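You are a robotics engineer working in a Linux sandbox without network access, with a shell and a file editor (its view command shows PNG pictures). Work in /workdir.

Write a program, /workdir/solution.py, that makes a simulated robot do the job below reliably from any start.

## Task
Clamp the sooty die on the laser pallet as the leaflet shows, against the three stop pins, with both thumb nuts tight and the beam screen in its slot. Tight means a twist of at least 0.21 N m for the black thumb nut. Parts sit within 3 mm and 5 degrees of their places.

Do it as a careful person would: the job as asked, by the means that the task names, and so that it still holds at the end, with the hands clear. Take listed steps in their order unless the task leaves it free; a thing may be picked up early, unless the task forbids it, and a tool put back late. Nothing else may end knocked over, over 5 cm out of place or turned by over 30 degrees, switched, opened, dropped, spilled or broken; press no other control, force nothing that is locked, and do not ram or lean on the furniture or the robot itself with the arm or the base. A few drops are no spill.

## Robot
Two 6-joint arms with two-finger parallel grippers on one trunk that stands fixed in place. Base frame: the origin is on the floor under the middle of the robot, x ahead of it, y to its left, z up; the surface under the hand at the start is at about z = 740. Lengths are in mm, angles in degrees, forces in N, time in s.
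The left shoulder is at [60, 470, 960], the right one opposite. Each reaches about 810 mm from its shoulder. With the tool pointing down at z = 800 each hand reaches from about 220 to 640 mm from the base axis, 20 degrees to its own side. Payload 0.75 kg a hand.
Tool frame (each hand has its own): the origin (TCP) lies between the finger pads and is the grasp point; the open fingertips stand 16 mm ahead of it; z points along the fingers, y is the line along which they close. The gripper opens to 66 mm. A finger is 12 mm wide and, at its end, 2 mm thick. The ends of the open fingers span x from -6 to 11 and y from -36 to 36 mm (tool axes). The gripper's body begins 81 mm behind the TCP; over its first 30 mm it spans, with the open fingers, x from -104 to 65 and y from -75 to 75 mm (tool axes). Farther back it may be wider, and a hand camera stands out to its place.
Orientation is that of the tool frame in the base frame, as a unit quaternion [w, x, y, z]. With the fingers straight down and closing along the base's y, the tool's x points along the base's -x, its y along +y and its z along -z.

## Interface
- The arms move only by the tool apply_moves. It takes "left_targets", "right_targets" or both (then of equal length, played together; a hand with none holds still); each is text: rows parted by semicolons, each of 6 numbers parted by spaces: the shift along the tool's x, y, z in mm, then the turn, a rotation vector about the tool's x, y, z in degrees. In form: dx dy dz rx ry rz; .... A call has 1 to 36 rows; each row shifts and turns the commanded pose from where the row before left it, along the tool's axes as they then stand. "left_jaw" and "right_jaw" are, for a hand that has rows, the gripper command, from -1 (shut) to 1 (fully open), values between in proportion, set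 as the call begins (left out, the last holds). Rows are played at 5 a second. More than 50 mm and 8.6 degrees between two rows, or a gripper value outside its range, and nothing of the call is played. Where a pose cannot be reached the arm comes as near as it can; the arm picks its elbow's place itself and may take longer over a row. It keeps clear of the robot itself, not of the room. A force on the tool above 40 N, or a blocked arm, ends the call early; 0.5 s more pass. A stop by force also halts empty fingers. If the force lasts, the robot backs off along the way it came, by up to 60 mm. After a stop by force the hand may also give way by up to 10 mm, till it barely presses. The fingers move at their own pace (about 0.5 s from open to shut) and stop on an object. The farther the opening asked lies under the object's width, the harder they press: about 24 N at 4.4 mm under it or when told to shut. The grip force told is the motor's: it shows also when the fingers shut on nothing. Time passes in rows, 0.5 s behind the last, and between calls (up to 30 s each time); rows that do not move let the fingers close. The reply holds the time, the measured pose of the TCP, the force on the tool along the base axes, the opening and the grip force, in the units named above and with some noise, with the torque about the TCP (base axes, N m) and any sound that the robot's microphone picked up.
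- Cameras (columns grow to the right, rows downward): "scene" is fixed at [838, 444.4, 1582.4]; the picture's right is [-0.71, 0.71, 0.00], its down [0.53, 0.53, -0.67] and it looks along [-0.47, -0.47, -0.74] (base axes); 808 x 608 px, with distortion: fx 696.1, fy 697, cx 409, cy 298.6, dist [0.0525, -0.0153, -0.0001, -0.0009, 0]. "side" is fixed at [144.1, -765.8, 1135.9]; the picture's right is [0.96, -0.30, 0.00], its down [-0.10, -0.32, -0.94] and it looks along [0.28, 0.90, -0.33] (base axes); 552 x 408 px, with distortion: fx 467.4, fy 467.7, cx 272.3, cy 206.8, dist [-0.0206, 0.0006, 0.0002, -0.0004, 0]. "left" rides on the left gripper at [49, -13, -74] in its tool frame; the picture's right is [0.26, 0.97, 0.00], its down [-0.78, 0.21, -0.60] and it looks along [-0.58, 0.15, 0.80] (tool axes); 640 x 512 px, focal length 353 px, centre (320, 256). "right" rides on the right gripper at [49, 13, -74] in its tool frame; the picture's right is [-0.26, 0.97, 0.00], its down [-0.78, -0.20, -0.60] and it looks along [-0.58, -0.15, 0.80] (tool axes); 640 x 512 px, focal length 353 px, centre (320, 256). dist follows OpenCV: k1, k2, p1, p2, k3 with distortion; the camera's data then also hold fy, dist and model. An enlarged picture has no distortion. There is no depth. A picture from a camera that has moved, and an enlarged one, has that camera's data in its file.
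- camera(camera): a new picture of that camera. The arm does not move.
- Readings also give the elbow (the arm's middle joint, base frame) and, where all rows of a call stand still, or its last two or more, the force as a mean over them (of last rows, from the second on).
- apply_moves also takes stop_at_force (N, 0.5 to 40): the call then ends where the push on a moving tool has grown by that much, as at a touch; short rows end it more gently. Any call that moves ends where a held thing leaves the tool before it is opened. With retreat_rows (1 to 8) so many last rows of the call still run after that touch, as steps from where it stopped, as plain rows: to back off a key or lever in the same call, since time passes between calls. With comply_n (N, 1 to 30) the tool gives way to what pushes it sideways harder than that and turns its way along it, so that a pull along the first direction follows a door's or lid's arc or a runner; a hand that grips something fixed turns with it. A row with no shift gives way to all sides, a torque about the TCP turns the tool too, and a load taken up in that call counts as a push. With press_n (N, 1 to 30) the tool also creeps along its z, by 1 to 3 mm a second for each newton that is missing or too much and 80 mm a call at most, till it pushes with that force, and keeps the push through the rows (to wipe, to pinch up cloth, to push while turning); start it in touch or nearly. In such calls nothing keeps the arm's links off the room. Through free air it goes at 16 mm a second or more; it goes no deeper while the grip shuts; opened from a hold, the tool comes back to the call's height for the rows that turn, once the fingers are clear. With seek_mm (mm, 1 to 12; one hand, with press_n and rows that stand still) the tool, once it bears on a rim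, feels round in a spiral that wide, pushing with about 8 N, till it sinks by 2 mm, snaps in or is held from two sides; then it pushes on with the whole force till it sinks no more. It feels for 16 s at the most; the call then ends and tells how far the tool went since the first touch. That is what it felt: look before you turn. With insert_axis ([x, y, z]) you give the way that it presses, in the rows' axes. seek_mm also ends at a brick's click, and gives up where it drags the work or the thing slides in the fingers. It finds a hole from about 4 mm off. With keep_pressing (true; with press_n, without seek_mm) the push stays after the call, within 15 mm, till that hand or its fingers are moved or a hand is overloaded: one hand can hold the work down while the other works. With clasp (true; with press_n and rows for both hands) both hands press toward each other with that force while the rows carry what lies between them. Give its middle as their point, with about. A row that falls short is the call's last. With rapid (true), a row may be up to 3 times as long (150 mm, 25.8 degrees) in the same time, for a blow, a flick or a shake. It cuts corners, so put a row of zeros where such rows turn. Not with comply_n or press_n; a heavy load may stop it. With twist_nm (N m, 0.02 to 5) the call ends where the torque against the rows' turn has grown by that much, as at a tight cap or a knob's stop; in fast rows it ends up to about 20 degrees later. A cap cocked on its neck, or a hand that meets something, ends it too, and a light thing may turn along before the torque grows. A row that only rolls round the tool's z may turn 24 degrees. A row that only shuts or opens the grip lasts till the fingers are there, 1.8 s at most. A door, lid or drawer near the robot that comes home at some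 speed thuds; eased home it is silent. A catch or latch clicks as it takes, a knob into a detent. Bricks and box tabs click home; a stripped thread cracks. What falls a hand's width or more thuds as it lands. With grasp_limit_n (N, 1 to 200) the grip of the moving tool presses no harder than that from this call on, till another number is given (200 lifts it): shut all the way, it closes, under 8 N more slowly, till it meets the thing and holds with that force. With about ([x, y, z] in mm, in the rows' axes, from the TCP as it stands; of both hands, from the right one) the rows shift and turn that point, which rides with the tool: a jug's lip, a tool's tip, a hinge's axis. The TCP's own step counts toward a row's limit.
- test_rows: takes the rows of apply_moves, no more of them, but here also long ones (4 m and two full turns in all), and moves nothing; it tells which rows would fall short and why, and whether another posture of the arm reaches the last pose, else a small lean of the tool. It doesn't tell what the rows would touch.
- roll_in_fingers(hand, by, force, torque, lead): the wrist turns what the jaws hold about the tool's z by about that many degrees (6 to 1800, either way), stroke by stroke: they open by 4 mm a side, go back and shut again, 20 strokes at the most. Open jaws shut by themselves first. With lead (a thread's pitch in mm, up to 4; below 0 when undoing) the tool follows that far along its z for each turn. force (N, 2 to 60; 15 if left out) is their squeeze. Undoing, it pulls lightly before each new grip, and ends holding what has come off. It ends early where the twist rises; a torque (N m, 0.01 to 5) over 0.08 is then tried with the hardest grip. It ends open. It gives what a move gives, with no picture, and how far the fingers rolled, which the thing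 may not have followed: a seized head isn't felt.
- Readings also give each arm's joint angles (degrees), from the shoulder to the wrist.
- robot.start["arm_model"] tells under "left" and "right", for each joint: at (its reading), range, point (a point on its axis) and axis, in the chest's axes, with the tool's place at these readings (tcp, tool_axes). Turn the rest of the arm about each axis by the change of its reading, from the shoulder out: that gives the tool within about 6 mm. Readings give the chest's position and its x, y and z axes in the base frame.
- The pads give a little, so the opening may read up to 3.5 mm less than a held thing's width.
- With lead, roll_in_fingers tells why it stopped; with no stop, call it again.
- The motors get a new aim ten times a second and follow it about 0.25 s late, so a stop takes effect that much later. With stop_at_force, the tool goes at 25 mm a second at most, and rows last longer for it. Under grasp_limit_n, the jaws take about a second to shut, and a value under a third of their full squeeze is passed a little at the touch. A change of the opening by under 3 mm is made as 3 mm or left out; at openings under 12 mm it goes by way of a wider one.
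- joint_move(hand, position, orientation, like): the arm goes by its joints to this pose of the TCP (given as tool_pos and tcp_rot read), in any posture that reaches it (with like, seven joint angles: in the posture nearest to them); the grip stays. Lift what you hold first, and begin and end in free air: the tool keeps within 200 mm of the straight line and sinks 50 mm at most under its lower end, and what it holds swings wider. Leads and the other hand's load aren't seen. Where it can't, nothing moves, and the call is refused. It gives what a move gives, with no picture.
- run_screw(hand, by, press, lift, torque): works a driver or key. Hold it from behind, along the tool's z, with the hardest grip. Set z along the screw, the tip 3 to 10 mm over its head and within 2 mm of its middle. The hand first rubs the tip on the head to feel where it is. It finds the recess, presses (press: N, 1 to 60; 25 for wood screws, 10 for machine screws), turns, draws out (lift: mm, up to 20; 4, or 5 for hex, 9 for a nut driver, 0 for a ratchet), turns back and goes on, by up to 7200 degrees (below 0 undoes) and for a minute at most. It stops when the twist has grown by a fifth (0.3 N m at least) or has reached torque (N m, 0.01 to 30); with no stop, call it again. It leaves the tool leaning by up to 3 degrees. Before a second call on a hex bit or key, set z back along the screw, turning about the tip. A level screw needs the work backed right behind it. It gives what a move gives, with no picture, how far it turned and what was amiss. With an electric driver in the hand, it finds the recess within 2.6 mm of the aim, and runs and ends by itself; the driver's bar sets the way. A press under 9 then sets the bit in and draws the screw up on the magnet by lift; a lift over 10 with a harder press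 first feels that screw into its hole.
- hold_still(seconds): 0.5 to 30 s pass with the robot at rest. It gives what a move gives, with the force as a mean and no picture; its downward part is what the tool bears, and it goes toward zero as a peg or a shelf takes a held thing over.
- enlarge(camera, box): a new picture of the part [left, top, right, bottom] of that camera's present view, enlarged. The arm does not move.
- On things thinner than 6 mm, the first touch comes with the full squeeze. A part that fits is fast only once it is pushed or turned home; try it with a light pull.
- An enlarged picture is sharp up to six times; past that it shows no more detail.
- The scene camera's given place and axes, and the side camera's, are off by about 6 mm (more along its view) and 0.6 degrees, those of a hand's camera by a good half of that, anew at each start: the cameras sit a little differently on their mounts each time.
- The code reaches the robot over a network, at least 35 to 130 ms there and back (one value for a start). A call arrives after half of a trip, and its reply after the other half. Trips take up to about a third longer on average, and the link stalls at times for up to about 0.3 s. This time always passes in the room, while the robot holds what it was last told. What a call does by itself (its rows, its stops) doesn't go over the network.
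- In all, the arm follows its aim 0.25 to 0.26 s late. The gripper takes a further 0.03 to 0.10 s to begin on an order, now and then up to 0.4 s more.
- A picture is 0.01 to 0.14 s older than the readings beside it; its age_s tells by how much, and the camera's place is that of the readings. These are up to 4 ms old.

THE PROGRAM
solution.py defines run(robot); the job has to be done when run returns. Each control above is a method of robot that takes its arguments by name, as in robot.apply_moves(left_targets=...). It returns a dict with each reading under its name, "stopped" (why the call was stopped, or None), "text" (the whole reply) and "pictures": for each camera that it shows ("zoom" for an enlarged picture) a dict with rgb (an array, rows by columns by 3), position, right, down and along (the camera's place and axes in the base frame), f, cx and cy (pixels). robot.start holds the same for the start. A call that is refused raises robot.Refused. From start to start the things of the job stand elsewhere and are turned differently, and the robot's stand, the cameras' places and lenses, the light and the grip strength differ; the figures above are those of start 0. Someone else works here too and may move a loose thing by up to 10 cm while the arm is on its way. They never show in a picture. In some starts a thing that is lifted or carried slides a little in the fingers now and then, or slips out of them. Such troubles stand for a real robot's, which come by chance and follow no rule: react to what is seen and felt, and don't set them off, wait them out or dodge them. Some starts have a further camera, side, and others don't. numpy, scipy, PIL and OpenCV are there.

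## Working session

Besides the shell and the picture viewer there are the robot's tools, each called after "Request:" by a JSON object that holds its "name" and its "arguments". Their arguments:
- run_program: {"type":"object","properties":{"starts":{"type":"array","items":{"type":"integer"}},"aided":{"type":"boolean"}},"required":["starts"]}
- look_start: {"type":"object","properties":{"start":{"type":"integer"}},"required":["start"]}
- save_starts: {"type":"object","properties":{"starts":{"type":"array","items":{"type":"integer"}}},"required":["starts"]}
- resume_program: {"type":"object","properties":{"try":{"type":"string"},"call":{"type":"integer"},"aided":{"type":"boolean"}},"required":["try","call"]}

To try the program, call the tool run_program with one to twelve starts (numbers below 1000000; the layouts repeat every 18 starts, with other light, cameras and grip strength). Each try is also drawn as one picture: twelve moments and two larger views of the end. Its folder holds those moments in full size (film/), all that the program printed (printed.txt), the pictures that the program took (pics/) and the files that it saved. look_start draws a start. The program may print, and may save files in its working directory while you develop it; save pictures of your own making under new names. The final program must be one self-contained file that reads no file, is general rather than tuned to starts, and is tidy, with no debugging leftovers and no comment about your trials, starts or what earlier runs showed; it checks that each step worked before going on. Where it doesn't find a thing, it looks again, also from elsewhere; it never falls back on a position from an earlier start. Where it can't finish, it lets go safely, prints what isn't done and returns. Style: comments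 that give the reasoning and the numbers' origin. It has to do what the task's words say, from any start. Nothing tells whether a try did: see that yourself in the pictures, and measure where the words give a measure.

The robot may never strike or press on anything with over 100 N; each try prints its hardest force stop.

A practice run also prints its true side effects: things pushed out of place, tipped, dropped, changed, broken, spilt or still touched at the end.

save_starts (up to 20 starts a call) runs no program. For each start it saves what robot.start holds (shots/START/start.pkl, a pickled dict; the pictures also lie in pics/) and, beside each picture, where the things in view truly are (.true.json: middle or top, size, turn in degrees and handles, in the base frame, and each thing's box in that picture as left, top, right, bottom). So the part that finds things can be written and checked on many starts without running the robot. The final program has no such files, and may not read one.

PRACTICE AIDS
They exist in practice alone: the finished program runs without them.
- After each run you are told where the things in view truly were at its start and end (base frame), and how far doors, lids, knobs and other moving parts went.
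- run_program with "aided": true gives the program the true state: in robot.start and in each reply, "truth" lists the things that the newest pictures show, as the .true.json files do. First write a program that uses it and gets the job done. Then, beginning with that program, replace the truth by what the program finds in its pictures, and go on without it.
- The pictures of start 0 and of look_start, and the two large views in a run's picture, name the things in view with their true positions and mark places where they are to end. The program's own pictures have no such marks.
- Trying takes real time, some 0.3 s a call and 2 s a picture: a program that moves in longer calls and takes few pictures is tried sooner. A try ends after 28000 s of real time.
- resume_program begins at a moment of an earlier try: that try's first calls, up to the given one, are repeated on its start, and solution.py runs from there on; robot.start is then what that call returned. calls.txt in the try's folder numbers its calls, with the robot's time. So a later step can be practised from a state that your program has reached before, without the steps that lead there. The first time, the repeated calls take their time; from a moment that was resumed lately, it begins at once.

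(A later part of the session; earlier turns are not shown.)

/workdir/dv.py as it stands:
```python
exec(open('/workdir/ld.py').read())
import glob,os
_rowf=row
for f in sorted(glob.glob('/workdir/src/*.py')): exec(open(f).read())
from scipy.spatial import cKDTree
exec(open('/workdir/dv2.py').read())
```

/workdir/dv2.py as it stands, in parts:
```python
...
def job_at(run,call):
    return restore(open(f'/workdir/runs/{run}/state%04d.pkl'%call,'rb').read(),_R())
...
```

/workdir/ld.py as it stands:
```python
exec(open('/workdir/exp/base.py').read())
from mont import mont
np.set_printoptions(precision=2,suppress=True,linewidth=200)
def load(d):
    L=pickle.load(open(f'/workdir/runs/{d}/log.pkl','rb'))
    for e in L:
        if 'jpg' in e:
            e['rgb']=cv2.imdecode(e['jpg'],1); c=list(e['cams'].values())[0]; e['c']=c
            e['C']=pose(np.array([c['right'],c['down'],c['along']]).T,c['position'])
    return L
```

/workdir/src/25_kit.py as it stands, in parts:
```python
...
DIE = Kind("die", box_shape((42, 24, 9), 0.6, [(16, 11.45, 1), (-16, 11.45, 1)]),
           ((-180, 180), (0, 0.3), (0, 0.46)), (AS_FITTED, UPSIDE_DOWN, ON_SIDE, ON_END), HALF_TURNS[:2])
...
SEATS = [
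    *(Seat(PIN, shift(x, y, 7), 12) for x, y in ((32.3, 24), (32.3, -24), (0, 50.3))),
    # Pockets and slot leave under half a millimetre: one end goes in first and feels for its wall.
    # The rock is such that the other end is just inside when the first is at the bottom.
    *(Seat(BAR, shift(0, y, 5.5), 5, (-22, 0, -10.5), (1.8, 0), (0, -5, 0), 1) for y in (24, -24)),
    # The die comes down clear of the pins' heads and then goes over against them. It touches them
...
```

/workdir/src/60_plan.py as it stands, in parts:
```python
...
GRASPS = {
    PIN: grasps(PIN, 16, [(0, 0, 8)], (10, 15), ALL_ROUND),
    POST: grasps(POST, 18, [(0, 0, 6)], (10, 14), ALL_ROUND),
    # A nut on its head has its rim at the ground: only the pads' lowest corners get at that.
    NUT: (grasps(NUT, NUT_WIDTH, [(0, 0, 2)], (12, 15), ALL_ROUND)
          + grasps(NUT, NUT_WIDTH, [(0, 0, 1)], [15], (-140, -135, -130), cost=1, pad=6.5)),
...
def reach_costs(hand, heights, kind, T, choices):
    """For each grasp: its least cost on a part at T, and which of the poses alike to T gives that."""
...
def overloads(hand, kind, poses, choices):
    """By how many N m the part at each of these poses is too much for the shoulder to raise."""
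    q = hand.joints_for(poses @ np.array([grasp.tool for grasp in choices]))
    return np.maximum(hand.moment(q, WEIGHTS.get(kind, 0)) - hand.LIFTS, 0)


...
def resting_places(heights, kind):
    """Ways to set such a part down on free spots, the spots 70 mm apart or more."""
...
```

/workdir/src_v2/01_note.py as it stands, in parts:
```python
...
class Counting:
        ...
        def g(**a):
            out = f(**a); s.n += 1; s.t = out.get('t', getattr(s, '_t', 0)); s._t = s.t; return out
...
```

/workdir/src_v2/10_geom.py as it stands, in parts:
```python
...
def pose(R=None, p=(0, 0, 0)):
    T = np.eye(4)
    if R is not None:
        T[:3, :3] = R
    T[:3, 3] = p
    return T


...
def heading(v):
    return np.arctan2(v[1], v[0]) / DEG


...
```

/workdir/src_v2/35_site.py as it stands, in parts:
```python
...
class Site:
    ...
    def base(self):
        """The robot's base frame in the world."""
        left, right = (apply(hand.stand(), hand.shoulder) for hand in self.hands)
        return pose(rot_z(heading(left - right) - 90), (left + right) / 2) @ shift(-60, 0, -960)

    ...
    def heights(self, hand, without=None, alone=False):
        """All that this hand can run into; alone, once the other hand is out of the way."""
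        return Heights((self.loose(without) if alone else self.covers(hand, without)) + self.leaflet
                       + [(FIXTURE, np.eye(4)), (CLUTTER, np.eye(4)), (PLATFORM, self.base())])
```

```bash
cd /workdir; cat > t54.py <<'EOF'
exec(open('dv.py').read())
run='016_start1'
cps=[int(l.split()[3]) for l in open(f'runs/{run}/notes.txt') if ' CHECKPOINT ' in l]
job=job_at(run,cps[5]); site=job.site; seat=SEATS[5]
part=[p for p in site.parts if p.kind is DIE][0]; ch=GRASPS[DIE]
print('die',part.pose[:3,3],heading(part.pose[:3,0]),'base',site.base()[:3,3],heading(site.base()[:3,0]))
print([(p.kind.name,p.pose[:3,3].round()) for p in site.parts if not p.seat])
H=site.heights(site.hands[0],part,True)
own=np.array([g.cost for g in ch])
for hand in site.hands:
    c,p=reach_costs(hand,H,DIE,part.pose,ch); o=overloads(hand,DIE,p,ch)
    print(hand.side,'take',(c+own).round(1)[:12],o.round(1)[:12])
    c,p=reach_costs(hand,H,DIE,seat.pose,ch); o=overloads(hand,DIE,p,ch)
    print(hand.side,'seat',(c+own).round(1)[:12],o.round(1)[:12])
for T in resting_places(H,DIE):
    if T[2,2]<0.9: continue
    out=[]
    for hand in site.hands:
        c,p=reach_costs(hand,H,DIE,T,ch); o=overloads(hand,DIE,p,ch)
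        k=np.argmin(c+o); out.append((round(c[k],1),round(o[k],1),k))
    print(T[:3,3].round(),round(heading(T[:3,0])),out)
EOF
python t54.py
```

```text
die [ -27.48 -180.02  -11.18] 148.72097472787848 base [-475.93  -81.49 -770.36] 0.026799900707715096
[('thumb nut', array([-75., 154., -12.])), ('thumb nut', array([-137.,   28.,  -12.])), ('heel post', array([-51., 277.,   7.])), ('heel post', array([ 23., 372.,  -5.])), ('strap clamp', array([-114.,  -94.,   -6.])), ('die', array([ -27., -180.,  -11.])), ('beam screen', array([  49., -228.,   15.])), ('strap clamp', array([-113., -228.,   -6.]))]
left take [inf inf inf inf inf 3.3 inf inf inf inf inf 2.7] [1.8 1.6 1.3 1.  0.8 1.8 1.8 1.6 1.3 1.  0.8 1.8]
left seat [0.1 0.  0.1 0.4 3.5 7.2 0.4 0.4 0.4 0.8 1.3 6.7] [0.3 0.7 0.4 0.1 0.  0.  0.3 0.7 0.4 0.1 0.  0. ]
right take [0.6 0.1 0.6 1.2 1.9 2.7 0.4 0.3 0.4 0.8 1.3 2.2] [0.  0.1 0.2 0.  0.  0.  0.  0.1 0.2 0.  0.  0. ]
right seat [inf inf inf inf inf inf inf inf inf inf inf inf] [1.3 1.6 1.8 2.  2.2 2.1 1.3 1.5 1.8 2.  2.2 2. ]
[-124.  -20.  -11.] 0 [(np.float64(inf), np.float64(0.0), np.int64(0)), (np.float64(inf), np.float64(1.4), np.int64(0))]
[-124.   80.  -11.] 0 [(np.float64(0.0), np.float64(0.0), np.int64(7)), (np.float64(inf), np.float64(1.4), np.int64(0))]
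[-124.  220.  -11.] 0 [(np.float64(0.0), np.float64(0.0), np.int64(7)), (np.float64(inf), np.float64(1.5), np.int64(0))]
[ -40. -160.  -11.] 0 [(np.float64(inf), np.float64(1.4), np.int64(0)), (np.float64(0.6), np.float64(0.0), np.int64(6))]
[-124.  300.  -11.] 0 [(np.float64(0.0), np.float64(0.0), np.int64(7)), (np.float64(inf), np.float64(1.5), np.int64(0))]
[ -40. -240.  -11.] 0 [(np.float64(inf), np.float64(1.4), np.int64(0)), (np.float64(0.0), np.float64(0.0), np.int64(7))]
[-124.  200.  -11.] 30 [(np.float64(0.0), np.float64(0.0), np.int64(7)), (np.float64(inf), np.float64(1.3), np.int64(0))]
[-124.  100.  -11.] 30 [(np.float64(0.0), np.float64(0.0), np.int64(7)), (np.float64(inf), np.float64(1.3), np.int64(0))]
[ -40. -290.  -11.] 30 [(np.float64(inf), np.float64(1.6), np.int64(0)), (np.float64(0.0), np.float64(0.0), np.int64(7))]
[ -40. -180.  -11.] 30 [(np.float64(inf), np.float64(1.5), np.int64(0)), (np.float64(0.0), np.float64(0.0), np.int64(7))]
[-124.  280.  -11.] 30 [(np.float64(0.0), np.float64(0.0), np.int64(7)), (np.float64(inf), np.float64(1.3), np.int64(0))]
[-124.  200.  -11.] 60 [(np.float64(0.0), np.float64(0.0), np.int64(7)), (np.float64(inf), np.float64(1.3), np.int64(0))]
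[-124.  100.  -11.] 60 [(np.float64(0.0), np.float64(0.0), np.int64(7)), (np.float64(4.0), np.float64(2.0), np.int64(18))]
[-124.  280.  -11.] 60 [(np.float64(0.0), np.float64(0.0), np.int64(7)), (np.float64(inf), np.float64(1.3), np.int64(0))]
[ -40. -260.  -11.] 60 [(np.float64(inf), np.float64(1.7), np.int64(0)), (np.float64(0.0), np.float64(0.0), np.int64(7))]
[ -40. -180.  -11.] 60 [(np.float64(inf), np.float64(1.7), np.int64(0)), (np.float64(0.0), np.float64(0.0), np.int64(7))]
[-201.    0.  -23.] 90 [(np.float64(10.0), np.float64(0.0), np.int64(7)), (np.float64(10.5), np.float64(0.4), np.int64(9))]
[-201.   80.  -23.] 90 [(np.float64(10.0), np.float64(0.0), np.int64(7)), (np.float64(11.5), np.float64(1.7), np.int64(10))]
[-201.  -80.  -23.] 90 [(np.float64(10.0), np.float64(0.0), np.int64(7)), (np.float64(10.0), np.float64(0.0), np.int64(7))]
[-124.  100.  -11.] 90 [(np.float64(0.0), np.float64(0.0), np.int64(7)), (np.float64(inf), np.float64(1.3), np.int64(0))]
[ -40. -190.  -11.] 90 [(np.float64(inf), np.float64(1.8), np.int64(0)), (np.float64(0.0), np.float64(0.0), np.int64(7))]
[-124.  230.  -11.] 90 [(np.float64(0.0), np.float64(0.0), np.int64(7)), (np.float64(inf), np.float64(1.3), np.int64(0))]
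[ -40. -270.  -11.] 90 [(np.float64(inf), np.float64(1.8), np.int64(0)), (np.float64(0.0), np.float64(0.0), np.int64(7))]
[-124.  100.  -11.] 120 [(np.float64(0.0), np.float64(0.0), np.int64(7)), (np.float64(inf), np.float64(1.4), np.int64(0))]
[ -40. -190.  -11.] 120 [(np.float64(3.9), np.float64(1.7), np.int64(11)), (np.float64(0.0), np.float64(0.0), np.int64(7))]
[-124.  220.  -11.] 120 [(np.float64(0.0), np.float64(0.0), np.int64(7)), (np.float64(inf), np.float64(1.4), np.int64(0))]
[ -15. -280.  -11.] 120 [(np.float64(inf), np.float64(1.9), np.int64(0)), (np.float64(0.4), np.float64(0.0), np.int64(9))]
[-112.  290.  -11.] 120 [(np.float64(0.0), np.float64(0.0), np.int64(7)), (np.float64(inf), np.float64(1.4), np.int64(0))]
[-124.   80.  -11.] 150 [(np.float64(0.0), np.float64(0.0), np.int64(7)), (np.float64(inf), np.float64(1.5), np.int64(0))]
[-124.  230.  -11.] 150 [(np.float64(0.0), np.float64(0.0), np.int64(7)), (np.float64(inf), np.float64(1.5), np.int64(0))]
[ -40. -180.  -11.] 150 [(np.float64(2.0), np.float64(1.7), np.int64(11)), (np.float64(0.0), np.float64(0.0), np.int64(7))]
[ -40. -260.  -11.] 150 [(np.float64(inf), np.float64(1.8), np.int64(0)), (np.float64(0.0), np.float64(0.0), np.int64(7))]
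```

Request:
{"name": "run_program", "arguments": {"starts": [19,21,22,24,26,27,29,30,31,32,33,35]}}

```text
start 19: the program ran to its end; ended at 1732 s after 962 calls; force stops 6, the hardest at 48 N; side effects: none; picture: runs/018_start19/film.png
truly, at the start (base frame, mm): stop pin middle [552.0, 440.0, 759.0], turned 62.0 degrees; stop pin middle [483.0, 396.0, 771.0], turned -93.0 degrees; stop pin middle [461.0, 268.0, 771.0], turned -35.0 degrees; sooty die middle [446.0, -100.0, 761.0], turned 149.0 degrees; rest bar middle [426.0, 309.0, 762.0], turned 175.0 degrees; heel post middle [423.0, 357.0, 779.0], turned 89.0 degrees; strap clamp middle [360.0, -15.0, 766.0], turned -90.0 degrees; rest bar middle [372.0, 378.0, 762.0], turned -118.0 degrees; heel post middle [497.0, 452.0, 767.0], turned 1.0 degrees; strap clamp middle [360.0, -148.0, 766.0], turned -90.0 degrees; beam screen middle [522.0, -148.0, 787.0], turned -90.0 degrees; black thumb nut middle [399.0, 234.0, 759.0], turned -154.0 degrees; black thumb nut middle [337.0, 108.0, 759.0], turned 51.0 degrees; laser pallet middle [474.0, 80.0, 794.0], turned -90.0 degrees; cream kit board middle [432.0, 80.0, 754.0], turned -90.0 degrees; pallet leaflet middle [710.0, 108.0, 873.0], turned -92.0 degrees
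truly, at the end (base frame, mm): stop pin middle [510.0, 54.0, 779.0], turned 130.0 degrees; stop pin middle [478.0, 129.0, 779.0], turned -4.0 degrees; stop pin middle [511.0, 102.0, 779.0], turned 74.0 degrees; sooty die middle [479.0, 79.0, 797.0], turned -91.0 degrees; rest bar middle [477.0, 54.0, 777.0], turned -91.0 degrees; heel post middle [479.0, 178.0, 786.0], turned 158.0 degrees; strap clamp middle [479.0, 149.0, 812.0], turned 89.0 degrees; rest bar middle [478.0, 103.0, 777.0], turned -91.0 degrees; heel post middle [476.0, -21.0, 786.0], turned -53.0 degrees; strap clamp middle [476.0, 6.0, 812.0], turned -91.0 degrees; beam screen middle [530.0, 77.0, 794.0], turned -91.0 degrees; black thumb nut middle [479.0, 148.0, 825.0], turned 134.0 degrees; black thumb nut middle [477.0, 8.0, 825.0], turned 128.0 degrees; blue t-shirt middle [643.0, -421.0, 786.0], its own corners (two of the hem, then the upper outer ends) [[686.0, -323.0, 742.0], [667.0, -355.0, 741.0], [603.0, -324.0, 771.0], [617.0, -325.0, 744.0]], the middle of its top edge [622.0, -480.0, 819.0], 12% lying open
Done: all parts seen in place, both nuts tight.

start 21: the program ran to its end; ended at 1769 s after 932 calls; force stops 0; side effects: none; picture: runs/018_start21/film.png
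truly, at the start (base frame, mm): stop pin middle [481.0, 463.0, 759.0], turned 59.0 degrees; stop pin middle [442.0, 348.0, 771.0], turned 109.0 degrees; stop pin middle [462.0, 253.0, 771.0], turned -90.0 degrees; sooty die middle [394.0, -148.0, 761.0], turned -90.0 degrees; rest bar middle [368.0, 456.0, 750.0], turned 142.0 degrees; heel post middle [421.0, 458.0, 767.0], turned 159.0 degrees; strap clamp middle [310.0, -15.0, 766.0], turned -90.0 degrees; rest bar middle [370.0, 337.0, 762.0], turned -13.0 degrees; heel post middle [454.0, 291.0, 779.0], turned -37.0 degrees; strap clamp middle [310.0, -148.0, 766.0], turned -90.0 degrees; beam screen middle [472.0, -148.0, 787.0], turned -90.0 degrees; black thumb nut middle [271.0, 218.0, 759.0], turned -18.0 degrees; black thumb nut middle [313.0, 136.0, 759.0], turned 113.0 degrees; laser pallet middle [424.0, 80.0, 794.0], turned -90.0 degrees; cream kit board middle [382.0, 80.0, 754.0], turned -90.0 degrees; pallet leaflet middle [694.0, -21.0, 873.0], turned -99.0 degrees
truly, at the end (base frame, mm): stop pin middle [457.0, 103.0, 779.0], turned 58.0 degrees; stop pin middle [457.0, 55.0, 779.0], turned -141.0 degrees; stop pin middle [425.0, 130.0, 779.0], turned 0.0 degrees; sooty die middle [425.0, 79.0, 797.0], turned -90.0 degrees; rest bar middle [424.0, 103.0, 777.0], turned 90.0 degrees; heel post middle [425.0, 179.0, 786.0], turned 80.0 degrees; strap clamp middle [425.0, 150.0, 812.0], turned 90.0 degrees; rest bar middle [424.0, 55.0, 777.0], turned -90.0 degrees; heel post middle [425.0, -21.0, 786.0], turned -91.0 degrees; strap clamp middle [425.0, 8.0, 812.0], turned -90.0 degrees; beam screen middle [476.0, 78.0, 794.0], turned -90.0 degrees; black thumb nut middle [425.0, 149.0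, 825.0], turned -76.0 degrees; black thumb nut middle [425.0, 9.0, 825.0], turned -82.0 degrees; blue t-shirt middle [593.0, -421.0, 786.0], its own corners (two of the hem, then the upper outer ends) [[636.0, -323.0, 742.0], [617.0, -355.0, 741.0], [553.0, -324.0, 771.0], [567.0, -325.0, 744.0]], the middle of its top edge [572.0, -480.0, 819.0], 12% lying open
Trouble: the die lies otherwise than thought
Trouble: the left arm was stopped: stopped in row 2 (left hand): the held thing left the tool; the commanded pose is now the measured one
Trouble: the left arm was stopped: stopped in row 6 (left hand): the held thing left the tool; the commanded pose is now the measured one
Done: all parts seen in place, both nuts tight.

start 22: the program ran to its end; ended at 1737 s after 911 calls; force stops 1, the hardest at 44 N; side effects: none; picture: runs/018_start22/film.png
truly, at the start (base frame, mm): stop pin middle [478.0, 380.0, 771.0], turned 61.0 degrees; stop pin middle [581.0, 343.0, 748.0], turned -93.0 degrees; stop pin middle [546.0, 253.0, 771.0], turned -46.0 degrees; sooty die middle [444.0, -148.0, 761.0], turned -90.0 degrees; rest bar middle [408.0, 356.0, 762.0], turned 38.0 degrees; heel post middle [548.0, 446.0, 767.0], turned 66.0 degrees; strap clamp middle [360.0, -15.0, 766.0], turned -90.0 degrees; rest bar middle [388.0, 308.0, 762.0], turned -80.0 degrees; heel post middle [505.0, 463.0, 767.0], turned -28.0 degrees; strap clamp middle [360.0, -148.0, 766.0], turned -90.0 degrees; beam screen middle [522.0, -148.0, 787.0], turned -90.0 degrees; black thumb nut middle [346.0, 228.0, 759.0], turned -122.0 degrees; black thumb nut middle [371.0, 161.0, 759.0], turned -132.0 degrees; cream kit board middle [432.0, 80.0, 754.0],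 turned -90.0 degrees; laser pallet middle [474.0, 80.0, 794.0], turned -90.0 degrees
truly, at the end (base frame, mm): stop pin middle [508.0, 55.0, 779.0], turned -99.0 degrees; stop pin middle [475.0, 130.0, 779.0], turned -124.0 degrees; stop pin middle [508.0, 103.0, 779.0], turned 133.0 degrees; sooty die middle [476.0, 80.0, 797.0], turned -90.0 degrees; rest bar middle [475.0, 55.0, 777.0], turned 90.0 degrees; heel post middle [476.0, -21.0, 787.0], turned -153.0 degrees; strap clamp middle [474.0, 151.0, 812.0], turned 90.0 degrees; rest bar middle [475.0, 103.0, 777.0], turned -90.0 degrees; heel post middle [474.0, 179.0, 787.0], turned 43.0 degrees; strap clamp middle [475.0, 7.0, 812.0], turned -89.0 degrees; beam screen middle [527.0, 79.0, 794.0], turned -90.0 degrees; black thumb nut middle [475.0, 149.0, 825.0], turned -164.0 degrees; black thumb nut middle [475.0, 9.0, 825.0], turned 23.0 degrees; blue t-shirt middle [643.0, -421.0, 786.0], its own corners (two of the hem, then the upper outer ends) [[686.0, -323.0, 742.0], [667.0, -355.0, 741.0], [603.0, -324.0, 771.0], [617.0, -325.0, 744.0]], the middle of its top edge [622.0, -480.0, 819.0], 12% lying open
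Done: all parts seen in place, both nuts tight.

start 24: the program ran to its end; ended at 1182 s after 631 calls; force stops 0; side effects: lp heel0 is still touched; picture: runs/018_start24/film.png
truly, at the start (base frame, mm): stop pin middle [547.0, 381.0, 771.0], turned 70.0 degrees; stop pin middle [546.0, 331.0, 771.0], turned -168.0 degrees; stop pin middle [512.0, 253.0, 771.0], turned -90.0 degrees; sooty die middle [475.0, -213.0, 761.0], turned 82.0 degrees; rest bar middle [413.0, 346.0, 762.0], turned -11.0 degrees; heel post middle [445.0, 426.0, 767.0], turned 31.0 degrees; strap clamp middle [360.0, -15.0, 766.0], turned -90.0 degrees; rest bar middle [470.0, 376.0, 762.0], turned -11.0 degrees; heel post middle [503.0, 446.0, 767.0], turned -107.0 degrees; strap clamp middle [360.0, -148.0, 766.0], turned -90.0 degrees; beam screen middle [522.0, -148.0, 787.0], turned -90.0 degrees; black thumb nut middle [368.0, 196.0, 759.0], turned 135.0 degrees; black thumb nut middle [330.0, 90.0, 759.0], turned -15.0 degrees; cream kit board middle [432.0, 80.0, 754.0], turned -90.0 degrees; laser pallet middle [474.0, 80.0, 794.0], turned -90.0 degrees
truly, at the end (base frame, mm): stop pin middle [474.0, 131.0, 779.0], turned 149.0 degrees; stop pin middle [507.0, 104.0, 779.0], turned -158.0 degrees; stop pin middle [507.0, 56.0, 779.0], turned 51.0 degrees; sooty die middle [476.0, 79.0, 797.0], turned 90.0 degrees; rest bar middle [474.0, 104.0, 777.0], turned 90.0 degrees; heel post middle [279.0, 421.0, 971.0], turned 172.0 degrees; strap clamp middle [360.0, -15.0, 766.0], turned -90.0 degrees; rest bar middle [474.0, 56.0, 777.0], turned -90.0 degrees; heel post middle [474.0, 180.0, 787.0], turned -37.0 degrees; strap clamp middle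 [360.0, -148.0, 766.0], turned -90.0 degrees; beam screen middle [522.0, -148.0, 787.0], turned -90.0 degrees; black thumb nut middle [368.0, 196.0, 759.0], turned 135.0 degrees; black thumb nut middle [330.0, 90.0, 759.0], turned -16.0 degrees; blue t-shirt middle [643.0, -421.0, 786.0], its own corners (two of the hem, then the upper outer ends) [[686.0, -323.0, 742.0], [667.0, -355.0, 741.0], [603.0, -324.0, 771.0], [617.0, -325.0, 744.0]], the middle of its top edge [622.0, -480.0, 819.0], 12% lying open
Trouble: the rest bar lies otherwise than thought
Trouble: the rest bar lies otherwise than thought
Trouble: the heel post is not seen in the fingers
Giving up: a heel post is nowhere to be found
Not done: the heel post at (0, -100) on the pallet is not in place; the strap clamp at (0, 72) on the pallet is not in place; the strap clamp at (0, -72) on the pallet is not in place; the thumb nut at (0, 70) on the pallet is not in place; the thumb nut at (0, -70) on the pallet is not in place; the beam screen at (52, 0) on the pallet is not in place; a thumb nut is not tight; a thumb nut is not tight

start 26: the program ran to its end; ended at 1849 s after 1084 calls; force stops 0; side effects: none; picture: runs/018_start26/film.png
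truly, at the start (base frame, mm): stop pin middle [521.0, 453.0, 759.0], turned -17.0 degrees; stop pin middle [486.0, 436.0, 771.0], turned 122.0 degrees; stop pin middle [462.0, 303.0, 771.0], turned -90.0 degrees; sooty die middle [394.0, -98.0, 761.0], turned -90.0 degrees; rest bar middle [360.0, 459.0, 759.0], turned 162.0 degrees; heel post middle [319.0, 369.0, 779.0], turned 121.0 degrees; strap clamp middle [310.0, 35.0, 766.0], turned -90.0 degrees; rest bar middle [434.0, 325.0, 762.0], turned 3.0 degrees; heel post middle [365.0, 341.0, 779.0], turned -90.0 degrees; strap clamp middle [310.0, -98.0, 766.0], turned -90.0 degrees; beam screen middle [472.0, -98.0, 787.0], turned -90.0 degrees; black thumb nut middle [270.0, 210.0, 759.0], turned 123.0 degrees; black thumb nut middle [292.0, 117.0, 759.0], turned -32.0 degrees; laser pallet middle [424.0, 130.0, 794.0], turned -90.0 degrees; cream kit board middle [382.0, 130.0, 754.0], turned -90.0 degrees; pallet leaflet middle [660.0, 27.0, 873.0], turned -88.0 degrees
truly, at the end (base frame, mm): stop pin middle [454.0, 108.0, 779.0], turned -11.0 degrees; stop pin middle [418.0, 181.0, 779.0], turned -145.0 degrees; stop pin middle [452.0, 157.0, 779.0], turned -88.0 degrees; sooty die middle [420.0, 131.0, 797.0], turned -86.0 degrees; rest bar middle [418.0, 155.0, 777.0], turned 93.0 degrees; heel post middle [424.0, 31.0, 787.0], turned -137.0 degrees; strap clamp middle [416.0, 203.0, 812.0], turned 91.0 degrees; rest bar middle [421.0, 107.0, 777.0], turned -87.0 degrees; heel post middle [416.0, 231.0, 786.0], turned -17.0 degrees; strap clamp middle [423.0, 59.0, 812.0], turned -87.0 degrees; beam screen middle [472.0, 133.0, 794.0], turned 92.0 degrees; black thumb nut middle [417.0, 201.0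, 825.0], turned 71.0 degrees; black thumb nut middle [423.0, 61.0, 825.0], turned -109.0 degrees; blue t-shirt middle [593.0, -371.0, 786.0], its own corners (two of the hem, then the upper outer ends) [[636.0, -273.0, 742.0], [617.0, -305.0, 741.0], [553.0, -274.0, 771.0], [567.0, -275.0, 744.0]], the middle of its top edge [572.0, -430.0, 819.0], 12% lying open; laser pallet middle [420.0, 131.0, 794.0], turned -87.0 degrees; cream kit board middle [383.0, 129.0, 754.0], turned -90.0 degrees
Trouble: the beam screen at (52, 0) on the pallet does not go in
Trouble: the beam screen lies otherwise than thought
Giving up: the right hand finds no free way
Done: all parts seen in place, both nuts tight.

start 27: the program ran to its end; ended at 1648 s after 915 calls; force stops 0; side effects: none; picture: runs/018_start27/film.png
truly, at the start (base frame, mm): stop pin middle [448.0, 349.0, 771.0], turned -75.0 degrees; stop pin middle [495.0, 263.0, 771.0], turned 134.0 degrees; stop pin middle [462.0, 203.0, 771.0], turned -90.0 degrees; sooty die middle [392.0, -274.0, 761.0], turned -88.0 degrees; rest bar middle [429.0, 403.0, 750.0], turned 145.0 degrees; heel post middle [349.0, 278.0, 779.0], turned -76.0 degrees; strap clamp middle [310.0, -65.0, 766.0], turned -90.0 degrees; rest bar middle [371.0, 397.0, 750.0], turned -55.0 degrees; heel post middle [394.0, 314.0, 779.0], turned 29.0 degrees; strap clamp middle [310.0, -198.0, 766.0], turned -90.0 degrees; beam screen middle [472.0, -198.0, 787.0], turned -90.0 degrees; black thumb nut middle [332.0, 149.0, 759.0], turned -77.0 degrees; black thumb nut middle [325.0, 29.0, 759.0], turned -136.0 degrees; cream kit board middle [382.0, 30.0, 754.0], turned -90.0 degrees; laser pallet middle [424.0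, 30.0, 794.0], turned -90.0 degrees
truly, at the end (base frame, mm): stop pin middle [423.0, 79.0, 779.0], turned 15.0 degrees; stop pin middle [455.0, 53.0, 779.0], turned 24.0 degrees; stop pin middle [455.0, 5.0, 779.0], turned 130.0 degrees; sooty die middle [423.0, 28.0, 797.0], turned 90.0 degrees; rest bar middle [423.0, 5.0, 777.0], turned 91.0 degrees; heel post middle [422.0, 129.0, 786.0], turned -6.0 degrees; strap clamp middle [422.0, 100.0, 812.0], turned 91.0 degrees; rest bar middle [423.0, 53.0, 777.0], turned -90.0 degrees; heel post middle [423.0, -71.0, 787.0], turned -71.0 degrees; strap clamp middle [423.0, -43.0, 812.0], turned -90.0 degrees; beam screen middle [474.0, 29.0, 794.0], turned -90.0 degrees; black thumb nut middle [422.0, 99.0, 825.0], turned -168.0 degrees; black thumb nut middle [423.0, -41.0, 825.0], turned 19.0 degrees; blue t-shirt middle [593.0, -471.0, 786.0], its own corners (two of the hem, then the upper outer ends) [[636.0, -373.0, 742.0], [617.0, -405.0, 741.0], [553.0, -374.0, 771.0], [567.0, -375.0, 744.0]], the middle of its top edge [572.0, -530.0, 819.0], 12% lying open
Done: all parts seen in place, both nuts tight.

start 29: the program ran to its end; ended at 1929 s after 961 calls; force stops 0; side effects: none; picture: runs/018_start29/film.png
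truly, at the start (base frame, mm): stop pin middle [563.0, 321.0, 759.0], turned -42.0 degrees; stop pin middle [485.0, 282.0, 771.0], turned 77.0 degrees; stop pin middle [574.0, 217.0, 748.0], turned -90.0 degrees; sooty die middle [435.0, -274.0, 761.0], turned 92.0 degrees; rest bar middle [372.0, 300.0, 762.0], turned -90.0 degrees; heel post middle [421.0, 357.0, 767.0], turned -61.0 degrees; strap clamp middle [360.0, -65.0, 766.0], turned -90.0 degrees; rest bar middle [364.0, 387.0, 750.0], turned 64.0 degrees; heel post middle [365.0, 271.0, 779.0], turned 81.0 degrees; strap clamp middle [360.0, -198.0, 766.0], turned -90.0 degrees; beam screen middle [522.0, -198.0, 787.0], turned -90.0 degrees; black thumb nut middle [298.0, 128.0, 753.0], turned -95.0 degrees; black thumb nut middle [301.0, -16.0, 753.0], turned -93.0 degrees; cream kit board middle [432.0, 30.0, 754.0], turned -90.0 degrees; laser pallet middle [474.0, 30.0, 794.0], turned -90.0 degrees; pallet leaflet middle [732.0, 52.0, 873.0], turned -81.0 degrees
truly, at the end (base frame, mm): stop pin middle [509.0, 8.0, 779.0], turned -56.0 degrees; stop pin middle [509.0, 56.0, 779.0], turned 34.0 degrees; stop pin middle [476.0, 82.0, 779.0], turned -169.0 degrees; sooty die middle [477.0, 32.0, 797.0], turned 90.0 degrees; rest bar middle [476.0, 56.0, 777.0], turned 90.0 degrees; heel post middle [476.0, 131.0, 787.0], turned 10.0 degrees; strap clamp middle [476.0, 103.0, 812.0], turned 90.0 degrees; rest bar middle [476.0, 8.0, 777.0], turned 90.0 degrees; heel post middle [477.0, -69.0, 786.0], turned -29.0 degrees; strap clamp middle [477.0, -40.0, 812.0], turned -89.0 degrees; beam screen middle [528.0, 31.0, 794.0], turned -90.0 degrees; black thumb nut middle [476.0, -39.0, 825.0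], turned 50.0 degrees; black thumb nut middle [476.0, 101.0, 825.0], turned -38.0 degrees; blue t-shirt middle [643.0, -471.0, 786.0], its own corners (two of the hem, then the upper outer ends) [[686.0, -373.0, 742.0], [667.0, -405.0, 741.0], [603.0, -374.0, 771.0], [617.0, -375.0, 744.0]], the middle of its top edge [622.0, -530.0, 819.0], 12% lying open
Trouble: the rest bar lies otherwise than thought
Trouble: the rest bar lies otherwise than thought
Done: all parts seen in place, both nuts tight.

start 30: the program ran to its end; ended at 569 s after 315 calls; force stops 0; side effects: none; picture: runs/018_start30/film.png
truly, at the start (base frame, mm): stop pin middle [562.0, 315.0, 771.0], turned -90.0 degrees; stop pin middle [639.0, 259.0, 748.0], turned 86.0 degrees; stop pin middle [512.0, 175.0, 771.0], turned -69.0 degrees; sooty die middle [496.0, -249.0, 761.0], turned 146.0 degrees; rest bar middle [514.0, 239.0, 762.0], turned 174.0 degrees; heel post middle [605.0, 350.0, 767.0], turned -29.0 degrees; strap clamp middle [410.0, -65.0, 766.0], turned -90.0 degrees; rest bar middle [435.0, 364.0, 758.0], turned -27.0 degrees; heel post middle [478.0, 334.0, 779.0], turned 132.0 degrees; strap clamp middle [410.0, -198.0, 766.0], turned -90.0 degrees; beam screen middle [572.0, -198.0, 787.0], turned -90.0 degrees; black thumb nut middle [410.0, 115.0, 759.0], turned -90.0 degrees; black thumb nut middle [367.0, 26.0, 759.0], turned -173.0 degrees; cream kit board middle [482.0, 30.0, 754.0], turned -90.0 degrees; laser pallet middle [524.0, 30.0, 794.0], turned -90.0 degrees
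truly, at the end (base frame, mm): stop pin middle [556.0, 6.0, 779.0], turned 1.0 degrees; stop pin middle [524.0, 81.0, 779.0], turned 78.0 degrees; stop pin middle [556.0, 54.0, 779.0], turned -169.0 degrees; sooty die middle [496.0, -249.0, 761.0], turned 146.0 degrees; rest bar middle [524.0, 6.0, 777.0], turned -91.0 degrees; heel post middle [605.0, 350.0, 767.0], turned -29.0 degrees; strap clamp middle [410.0, -65.0, 766.0], turned -90.0 degrees; rest bar middle [524.0, 54.0, 777.0], turned -89.0 degrees; heel post middle [478.0, 334.0, 779.0], turned 132.0 degrees; strap clamp middle [410.0, -198.0, 766.0], turned -90.0 degrees; beam screen middle [572.0, -198.0, 787.0], turned -90.0 degrees; black thumb nut middle [410.0, 115.0, 759.0], turned -90.0 degrees; black thumb nut middle [367.0, 26.0, 759.0], turned -173.0 degrees
Giving up: no hand can bring the die at (1, 1) on the pallet
Not done: the die at (1, 1) on the pallet is not in place; the heel post at (0, 100) on the pallet is not in place; the heel post at (0, -100) on the pallet is not in place; the strap clamp at (0, 72) on the pallet is not in place; the strap clamp at (0, -72) on the pallet is not in place; the thumb nut at (0, 70) on the pallet is not in place; the thumb nut at (0, -70) on the pallet is not in place; the beam screen at (52, 0) on the pallet is not in place; a thumb nut is not tight; a thumb nut is not tight

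start 31: the program ran to its end; ended at 1722 s after 902 calls; force stops 0; side effects: none; picture: runs/018_start31/film.png
truly, at the start (base frame, mm): stop pin middle [493.0, 375.0, 771.0], turned 9.0 degrees; stop pin middle [447.0, 292.0, 771.0], turned -44.0 degrees; stop pin middle [432.0, 251.0, 771.0], turned 23.0 degrees; sooty die middle [394.0, -148.0, 761.0], turned -90.0 degrees; rest bar middle [358.0, 373.0, 762.0], turned -5.0 degrees; heel post middle [487.0, 421.0, 767.0], turned 177.0 degrees; strap clamp middle [310.0, -15.0, 766.0], turned -90.0 degrees; rest bar middle [414.0, 350.0, 762.0], turned 21.0 degrees; heel post middle [538.0, 293.0, 749.0], turned 96.0 degrees; strap clamp middle [310.0, -148.0, 766.0], turned -90.0 degrees; beam screen middle [472.0, -148.0, 787.0], turned -90.0 degrees; black thumb nut middle [312.0, 206.0, 759.0], turned -86.0 degrees; black thumb nut middle [275.0, 101.0, 759.0], turned -177.0 degrees; laser pallet middle [424.0, 80.0, 794.0], turned -90.0 degrees; cream kit board middle [382.0, 80.0, 754.0], turned -90.0 degrees; pallet leaflet middle [706.0, 28.0, 873.0], turned -75.0 degrees
truly, at the end (base frame, mm): stop pin middle [425.0, 131.0, 780.0], turned 101.0 degrees; stop pin middle [457.0, 55.0, 779.0], turned 56.0 degrees; stop pin middle [458.0, 104.0, 779.0], turned 21.0 degrees; sooty die middle [426.0, 82.0, 797.0], turned -90.0 degrees; rest bar middle [424.0, 104.0, 777.0], turned -90.0 degrees; heel post middle [425.0, 179.0, 786.0], turned -113.0 degrees; strap clamp middle [426.0, 151.0, 812.0], turned 90.0 degrees; rest bar middle [424.0, 56.0, 777.0], turned -90.0 degrees; heel post middle [425.0, -20.0, 786.0], turned 179.0 degrees; strap clamp middle [425.0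, 9.0, 812.0], turned -89.0 degrees; beam screen middle [476.0, 79.0, 794.0], turned -90.0 degrees; black thumb nut middle [425.0, 150.0, 825.0], turned -149.0 degrees; black thumb nut middle [424.0, 10.0, 825.0], turned 176.0 degrees; blue t-shirt middle [593.0, -421.0, 786.0], its own corners (two of the hem, then the upper outer ends) [[636.0, -323.0, 742.0], [618.0, -355.0, 741.0], [554.0, -324.0, 771.0], [568.0, -325.0, 744.0]], the middle of its top edge [572.0, -479.0, 819.0], 12% lying open; laser pallet middle [425.0, 80.0, 794.0], turned -90.0 degrees; cream kit board middle [382.0, 80.0, 754.0], turned -90.0 degrees
Done: all parts seen in place, both nuts tight.

start 32: the program ran to its end; ended at 1592 s after 887 calls; force stops 8, the hardest at 46 N; side effects: none; picture: runs/018_start32/film.png
truly, at the start (base frame, mm): stop pin middle [438.0, 508.0, 759.0], turned 126.0 degrees; stop pin middle [420.0, 371.0, 771.0], turned 33.0 degrees; stop pin middle [452.0, 316.0, 771.0], turned -169.0 degrees; sooty die middle [394.0, -98.0, 761.0], turned -90.0 degrees; rest bar middle [379.0, 409.0, 762.0], turned 3.0 degrees; heel post middle [357.0, 496.0, 767.0], turned -50.0 degrees; strap clamp middle [310.0, 35.0, 766.0], turned -90.0 degrees; rest bar middle [368.0, 353.0, 762.0], turned -179.0 degrees; heel post middle [496.0, 488.0, 767.0], turned 44.0 degrees; strap clamp middle [310.0, -98.0, 766.0], turned -90.0 degrees; beam screen middle [472.0, -98.0, 787.0], turned -90.0 degrees; black thumb nut middle [359.0, 286.0, 759.0], turned -87.0 degrees; black thumb nut middle [282.0, 176.0, 759.0], turned 140.0 degrees; laser pallet middle [424.0, 130.0, 794.0], turned -90.0 degrees; cream kit board middle [382.0, 130.0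, 754.0], turned -90.0 degrees; pallet leaflet middle [706.0, 150.0, 873.0], turned -96.0 degrees
truly, at the end (base frame, mm): stop pin middle [423.0, 180.0, 779.0], turned -144.0 degrees; stop pin middle [456.0, 152.0, 779.0], turned 34.0 degrees; stop pin middle [456.0, 104.0, 779.0], turned -168.0 degrees; sooty die middle [424.0, 128.0, 797.0], turned -90.0 degrees; rest bar middle [423.0, 105.0, 777.0], turned -90.0 degrees; heel post middle [423.0, 229.0, 787.0], turned 20.0 degrees; strap clamp middle [422.0, 200.0, 812.0], turned 89.0 degrees; rest bar middle [423.0, 153.0, 777.0], turned -90.0 degrees; heel post middle [423.0, 28.0, 787.0], turned 144.0 degrees; strap clamp middle [423.0, 56.0, 812.0], turned -89.0 degrees; beam screen middle [475.0, 128.0, 794.0], turned -90.0 degrees; black thumb nut middle [423.0, 199.0, 825.0], turned 66.0 degrees; black thumb nut middle [423.0, 59.0, 825.0], turned 65.0 degrees; blue t-shirt middle [593.0, -371.0, 786.0], its own corners (two of the hem, then the upper outer ends) [[636.0, -273.0, 742.0], [617.0, -305.0, 741.0], [553.0, -274.0, 771.0], [567.0, -275.0, 744.0]], the middle of its top edge [572.0, -430.0, 819.0], 12% lying open; cream kit board middle [382.0, 130.0, 754.0], turned -90.0 degrees; laser pallet middle [423.0, 129.0, 794.0], turned -90.0 degrees
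Trouble: the left arm was stopped: stopped in row 4 (left hand): the held thing left the tool; the commanded pose is now the measured one
Done: all parts seen in place, both nuts tight.

start 33: the program ran to its end; ended at 1905 s after 1024 calls; force stops 0; side effects: none; picture: runs/018_start33/film.png
truly, at the start (base frame, mm): stop pin middle [545.0, 459.0, 759.0], turned -116.0 degrees; stop pin middle [621.0, 391.0, 759.0], turned 106.0 degrees; stop pin middle [562.0, 253.0, 771.0], turned -90.0 degrees; sooty die middle [476.0, -136.0, 761.0], turned 102.0 degrees; rest bar middle [487.0, 353.0, 762.0], turned 119.0 degrees; heel post middle [589.0, 429.0, 767.0], turned 158.0 degrees; strap clamp middle [410.0, -15.0, 766.0], turned -90.0 degrees; rest bar middle [465.0, 416.0, 750.0], turned 82.0 degrees; heel post middle [616.0, 343.0, 767.0], turned -129.0 degrees; strap clamp middle [410.0, -148.0, 766.0], turned -90.0 degrees; beam screen middle [572.0, -148.0, 787.0], turned -90.0 degrees; black thumb nut middle [410.0, 219.0, 759.0], turned 109.0 degrees; black thumb nut middle [393.0, 97.0, 759.0], turned -171.0 degrees; cream kit board middle [482.0, 80.0, 754.0], turned -90.0 degrees; laser pallet middle [524.0, 80.0, 794.0], turned -90.0 degrees
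truly, at the end (base frame, mm): stop pin middle [558.0, 55.0, 779.0], turned -118.0 degrees; stop pin middle [525.0, 129.0, 779.0], turned 48.0 degrees; stop pin middle [558.0, 103.0, 779.0], turned -56.0 degrees; sooty die middle [526.0, 78.0, 797.0], turned 90.0 degrees; rest bar middle [524.0, 103.0, 777.0], turned 90.0 degrees; heel post middle [525.0, 179.0, 786.0], turned -132.0 degrees; strap clamp middle [524.0, 150.0, 812.0], turned 90.0 degrees; rest bar middle [524.0, 55.0, 777.0], turned 90.0 degrees; heel post middle [525.0, -22.0, 787.0], turned -169.0 degrees; strap clamp middle [524.0, 6.0, 812.0], turned -89.0 degrees; beam screen middle [577.0, 79.0, 794.0], turned -90.0 degrees; black thumb nut middle [525.0, 9.0, 825.0], turned 60.0 degrees; black thumb nut middle [525.0, 149.0, 825.0], turned -15.0 degrees
Trouble: the die is not where it was
Trouble: the left arm was stopped: stopped in row 8 (left hand): the held thing left the tool; the commanded pose is now the measured one
Done: all parts seen in place, both nuts tight.

start 35: the program ran to its end; ended at 1802 s after 937 calls; force stops 0; side effects: none; picture: runs/018_start35/film.png
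truly, at the start (base frame, mm): stop pin middle [535.0, 244.0, 748.0], turned -89.0 degrees; stop pin middle [493.0, 147.0, 771.0], turned -177.0 degrees; stop pin middle [476.0, 79.0, 771.0], turned -76.0 degrees; sooty die middle [414.0, -253.0, 761.0], turned 119.0 degrees; rest bar middle [357.0, 217.0, 762.0], turned 156.0 degrees; heel post middle [417.0, 244.0, 779.0], turned -174.0 degrees; strap clamp middle [310.0, -165.0, 766.0], turned -90.0 degrees; rest bar middle [502.0, 300.0, 750.0], turned -25.0 degrees; heel post middle [437.0, 207.0, 779.0], turned 12.0 degrees; strap clamp middle [310.0, -298.0, 766.0], turned -90.0 degrees; beam screen middle [472.0, -298.0, 787.0], turned -90.0 degrees; black thumb nut middle [307.0, 63.0, 759.0], turned -111.0 degrees; black thumb nut middle [301.0, -66.0, 759.0], turned -163.0 degrees; laser pallet middle [424.0, -70.0, 794.0], turned -90.0 degrees; cream kit board middle [382.0, -70.0, 754.0], turned -90.0 degrees; pallet leaflet middle [651.0, -157.0, 873.0], turned -88.0 degrees
truly, at the end (base frame, mm): stop pin middle [424.0, -19.0, 779.0], turned 146.0 degrees; stop pin middle [457.0, -94.0, 779.0], turned -175.0 degrees; stop pin middle [457.0, -46.0, 779.0], turned -106.0 degrees; sooty die middle [425.0, -69.0, 797.0], turned -90.0 degrees; rest bar middle [423.0, -46.0, 777.0], turned 90.0 degrees; heel post middle [424.0, -170.0, 786.0], turned -103.0 degrees; strap clamp middle [425.0, 2.0, 812.0], turned 90.0 degrees; rest bar middle [423.0, -94.0, 777.0], turned -90.0 degrees; heel post middle [424.0, 30.0, 787.0], turned 92.0 degrees; strap clamp middle [423.0, -142.0, 812.0], turned -90.0 degrees; beam screen middle [476.0, -70.0, 794.0], turned -90.0 degrees; black thumb nut middle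 [424.0, 0.0, 825.0], turned 88.0 degrees; black thumb nut middle [424.0, -140.0, 825.0], turned 113.0 degrees; blue t-shirt middle [593.0, -571.0, 786.0], its own corners (two of the hem, then the upper outer ends) [[636.0, -473.0, 742.0], [617.0, -505.0, 741.0], [553.0, -474.0, 771.0], [567.0, -475.0, 744.0]], the middle of its top edge [572.0, -630.0, 819.0], 12% lying open
Giving up: the left hand finds no free way
Trouble: the left hand finds no free way
Trouble: the left hand finds no free way
Done: all parts seen in place, both nuts tight.
```

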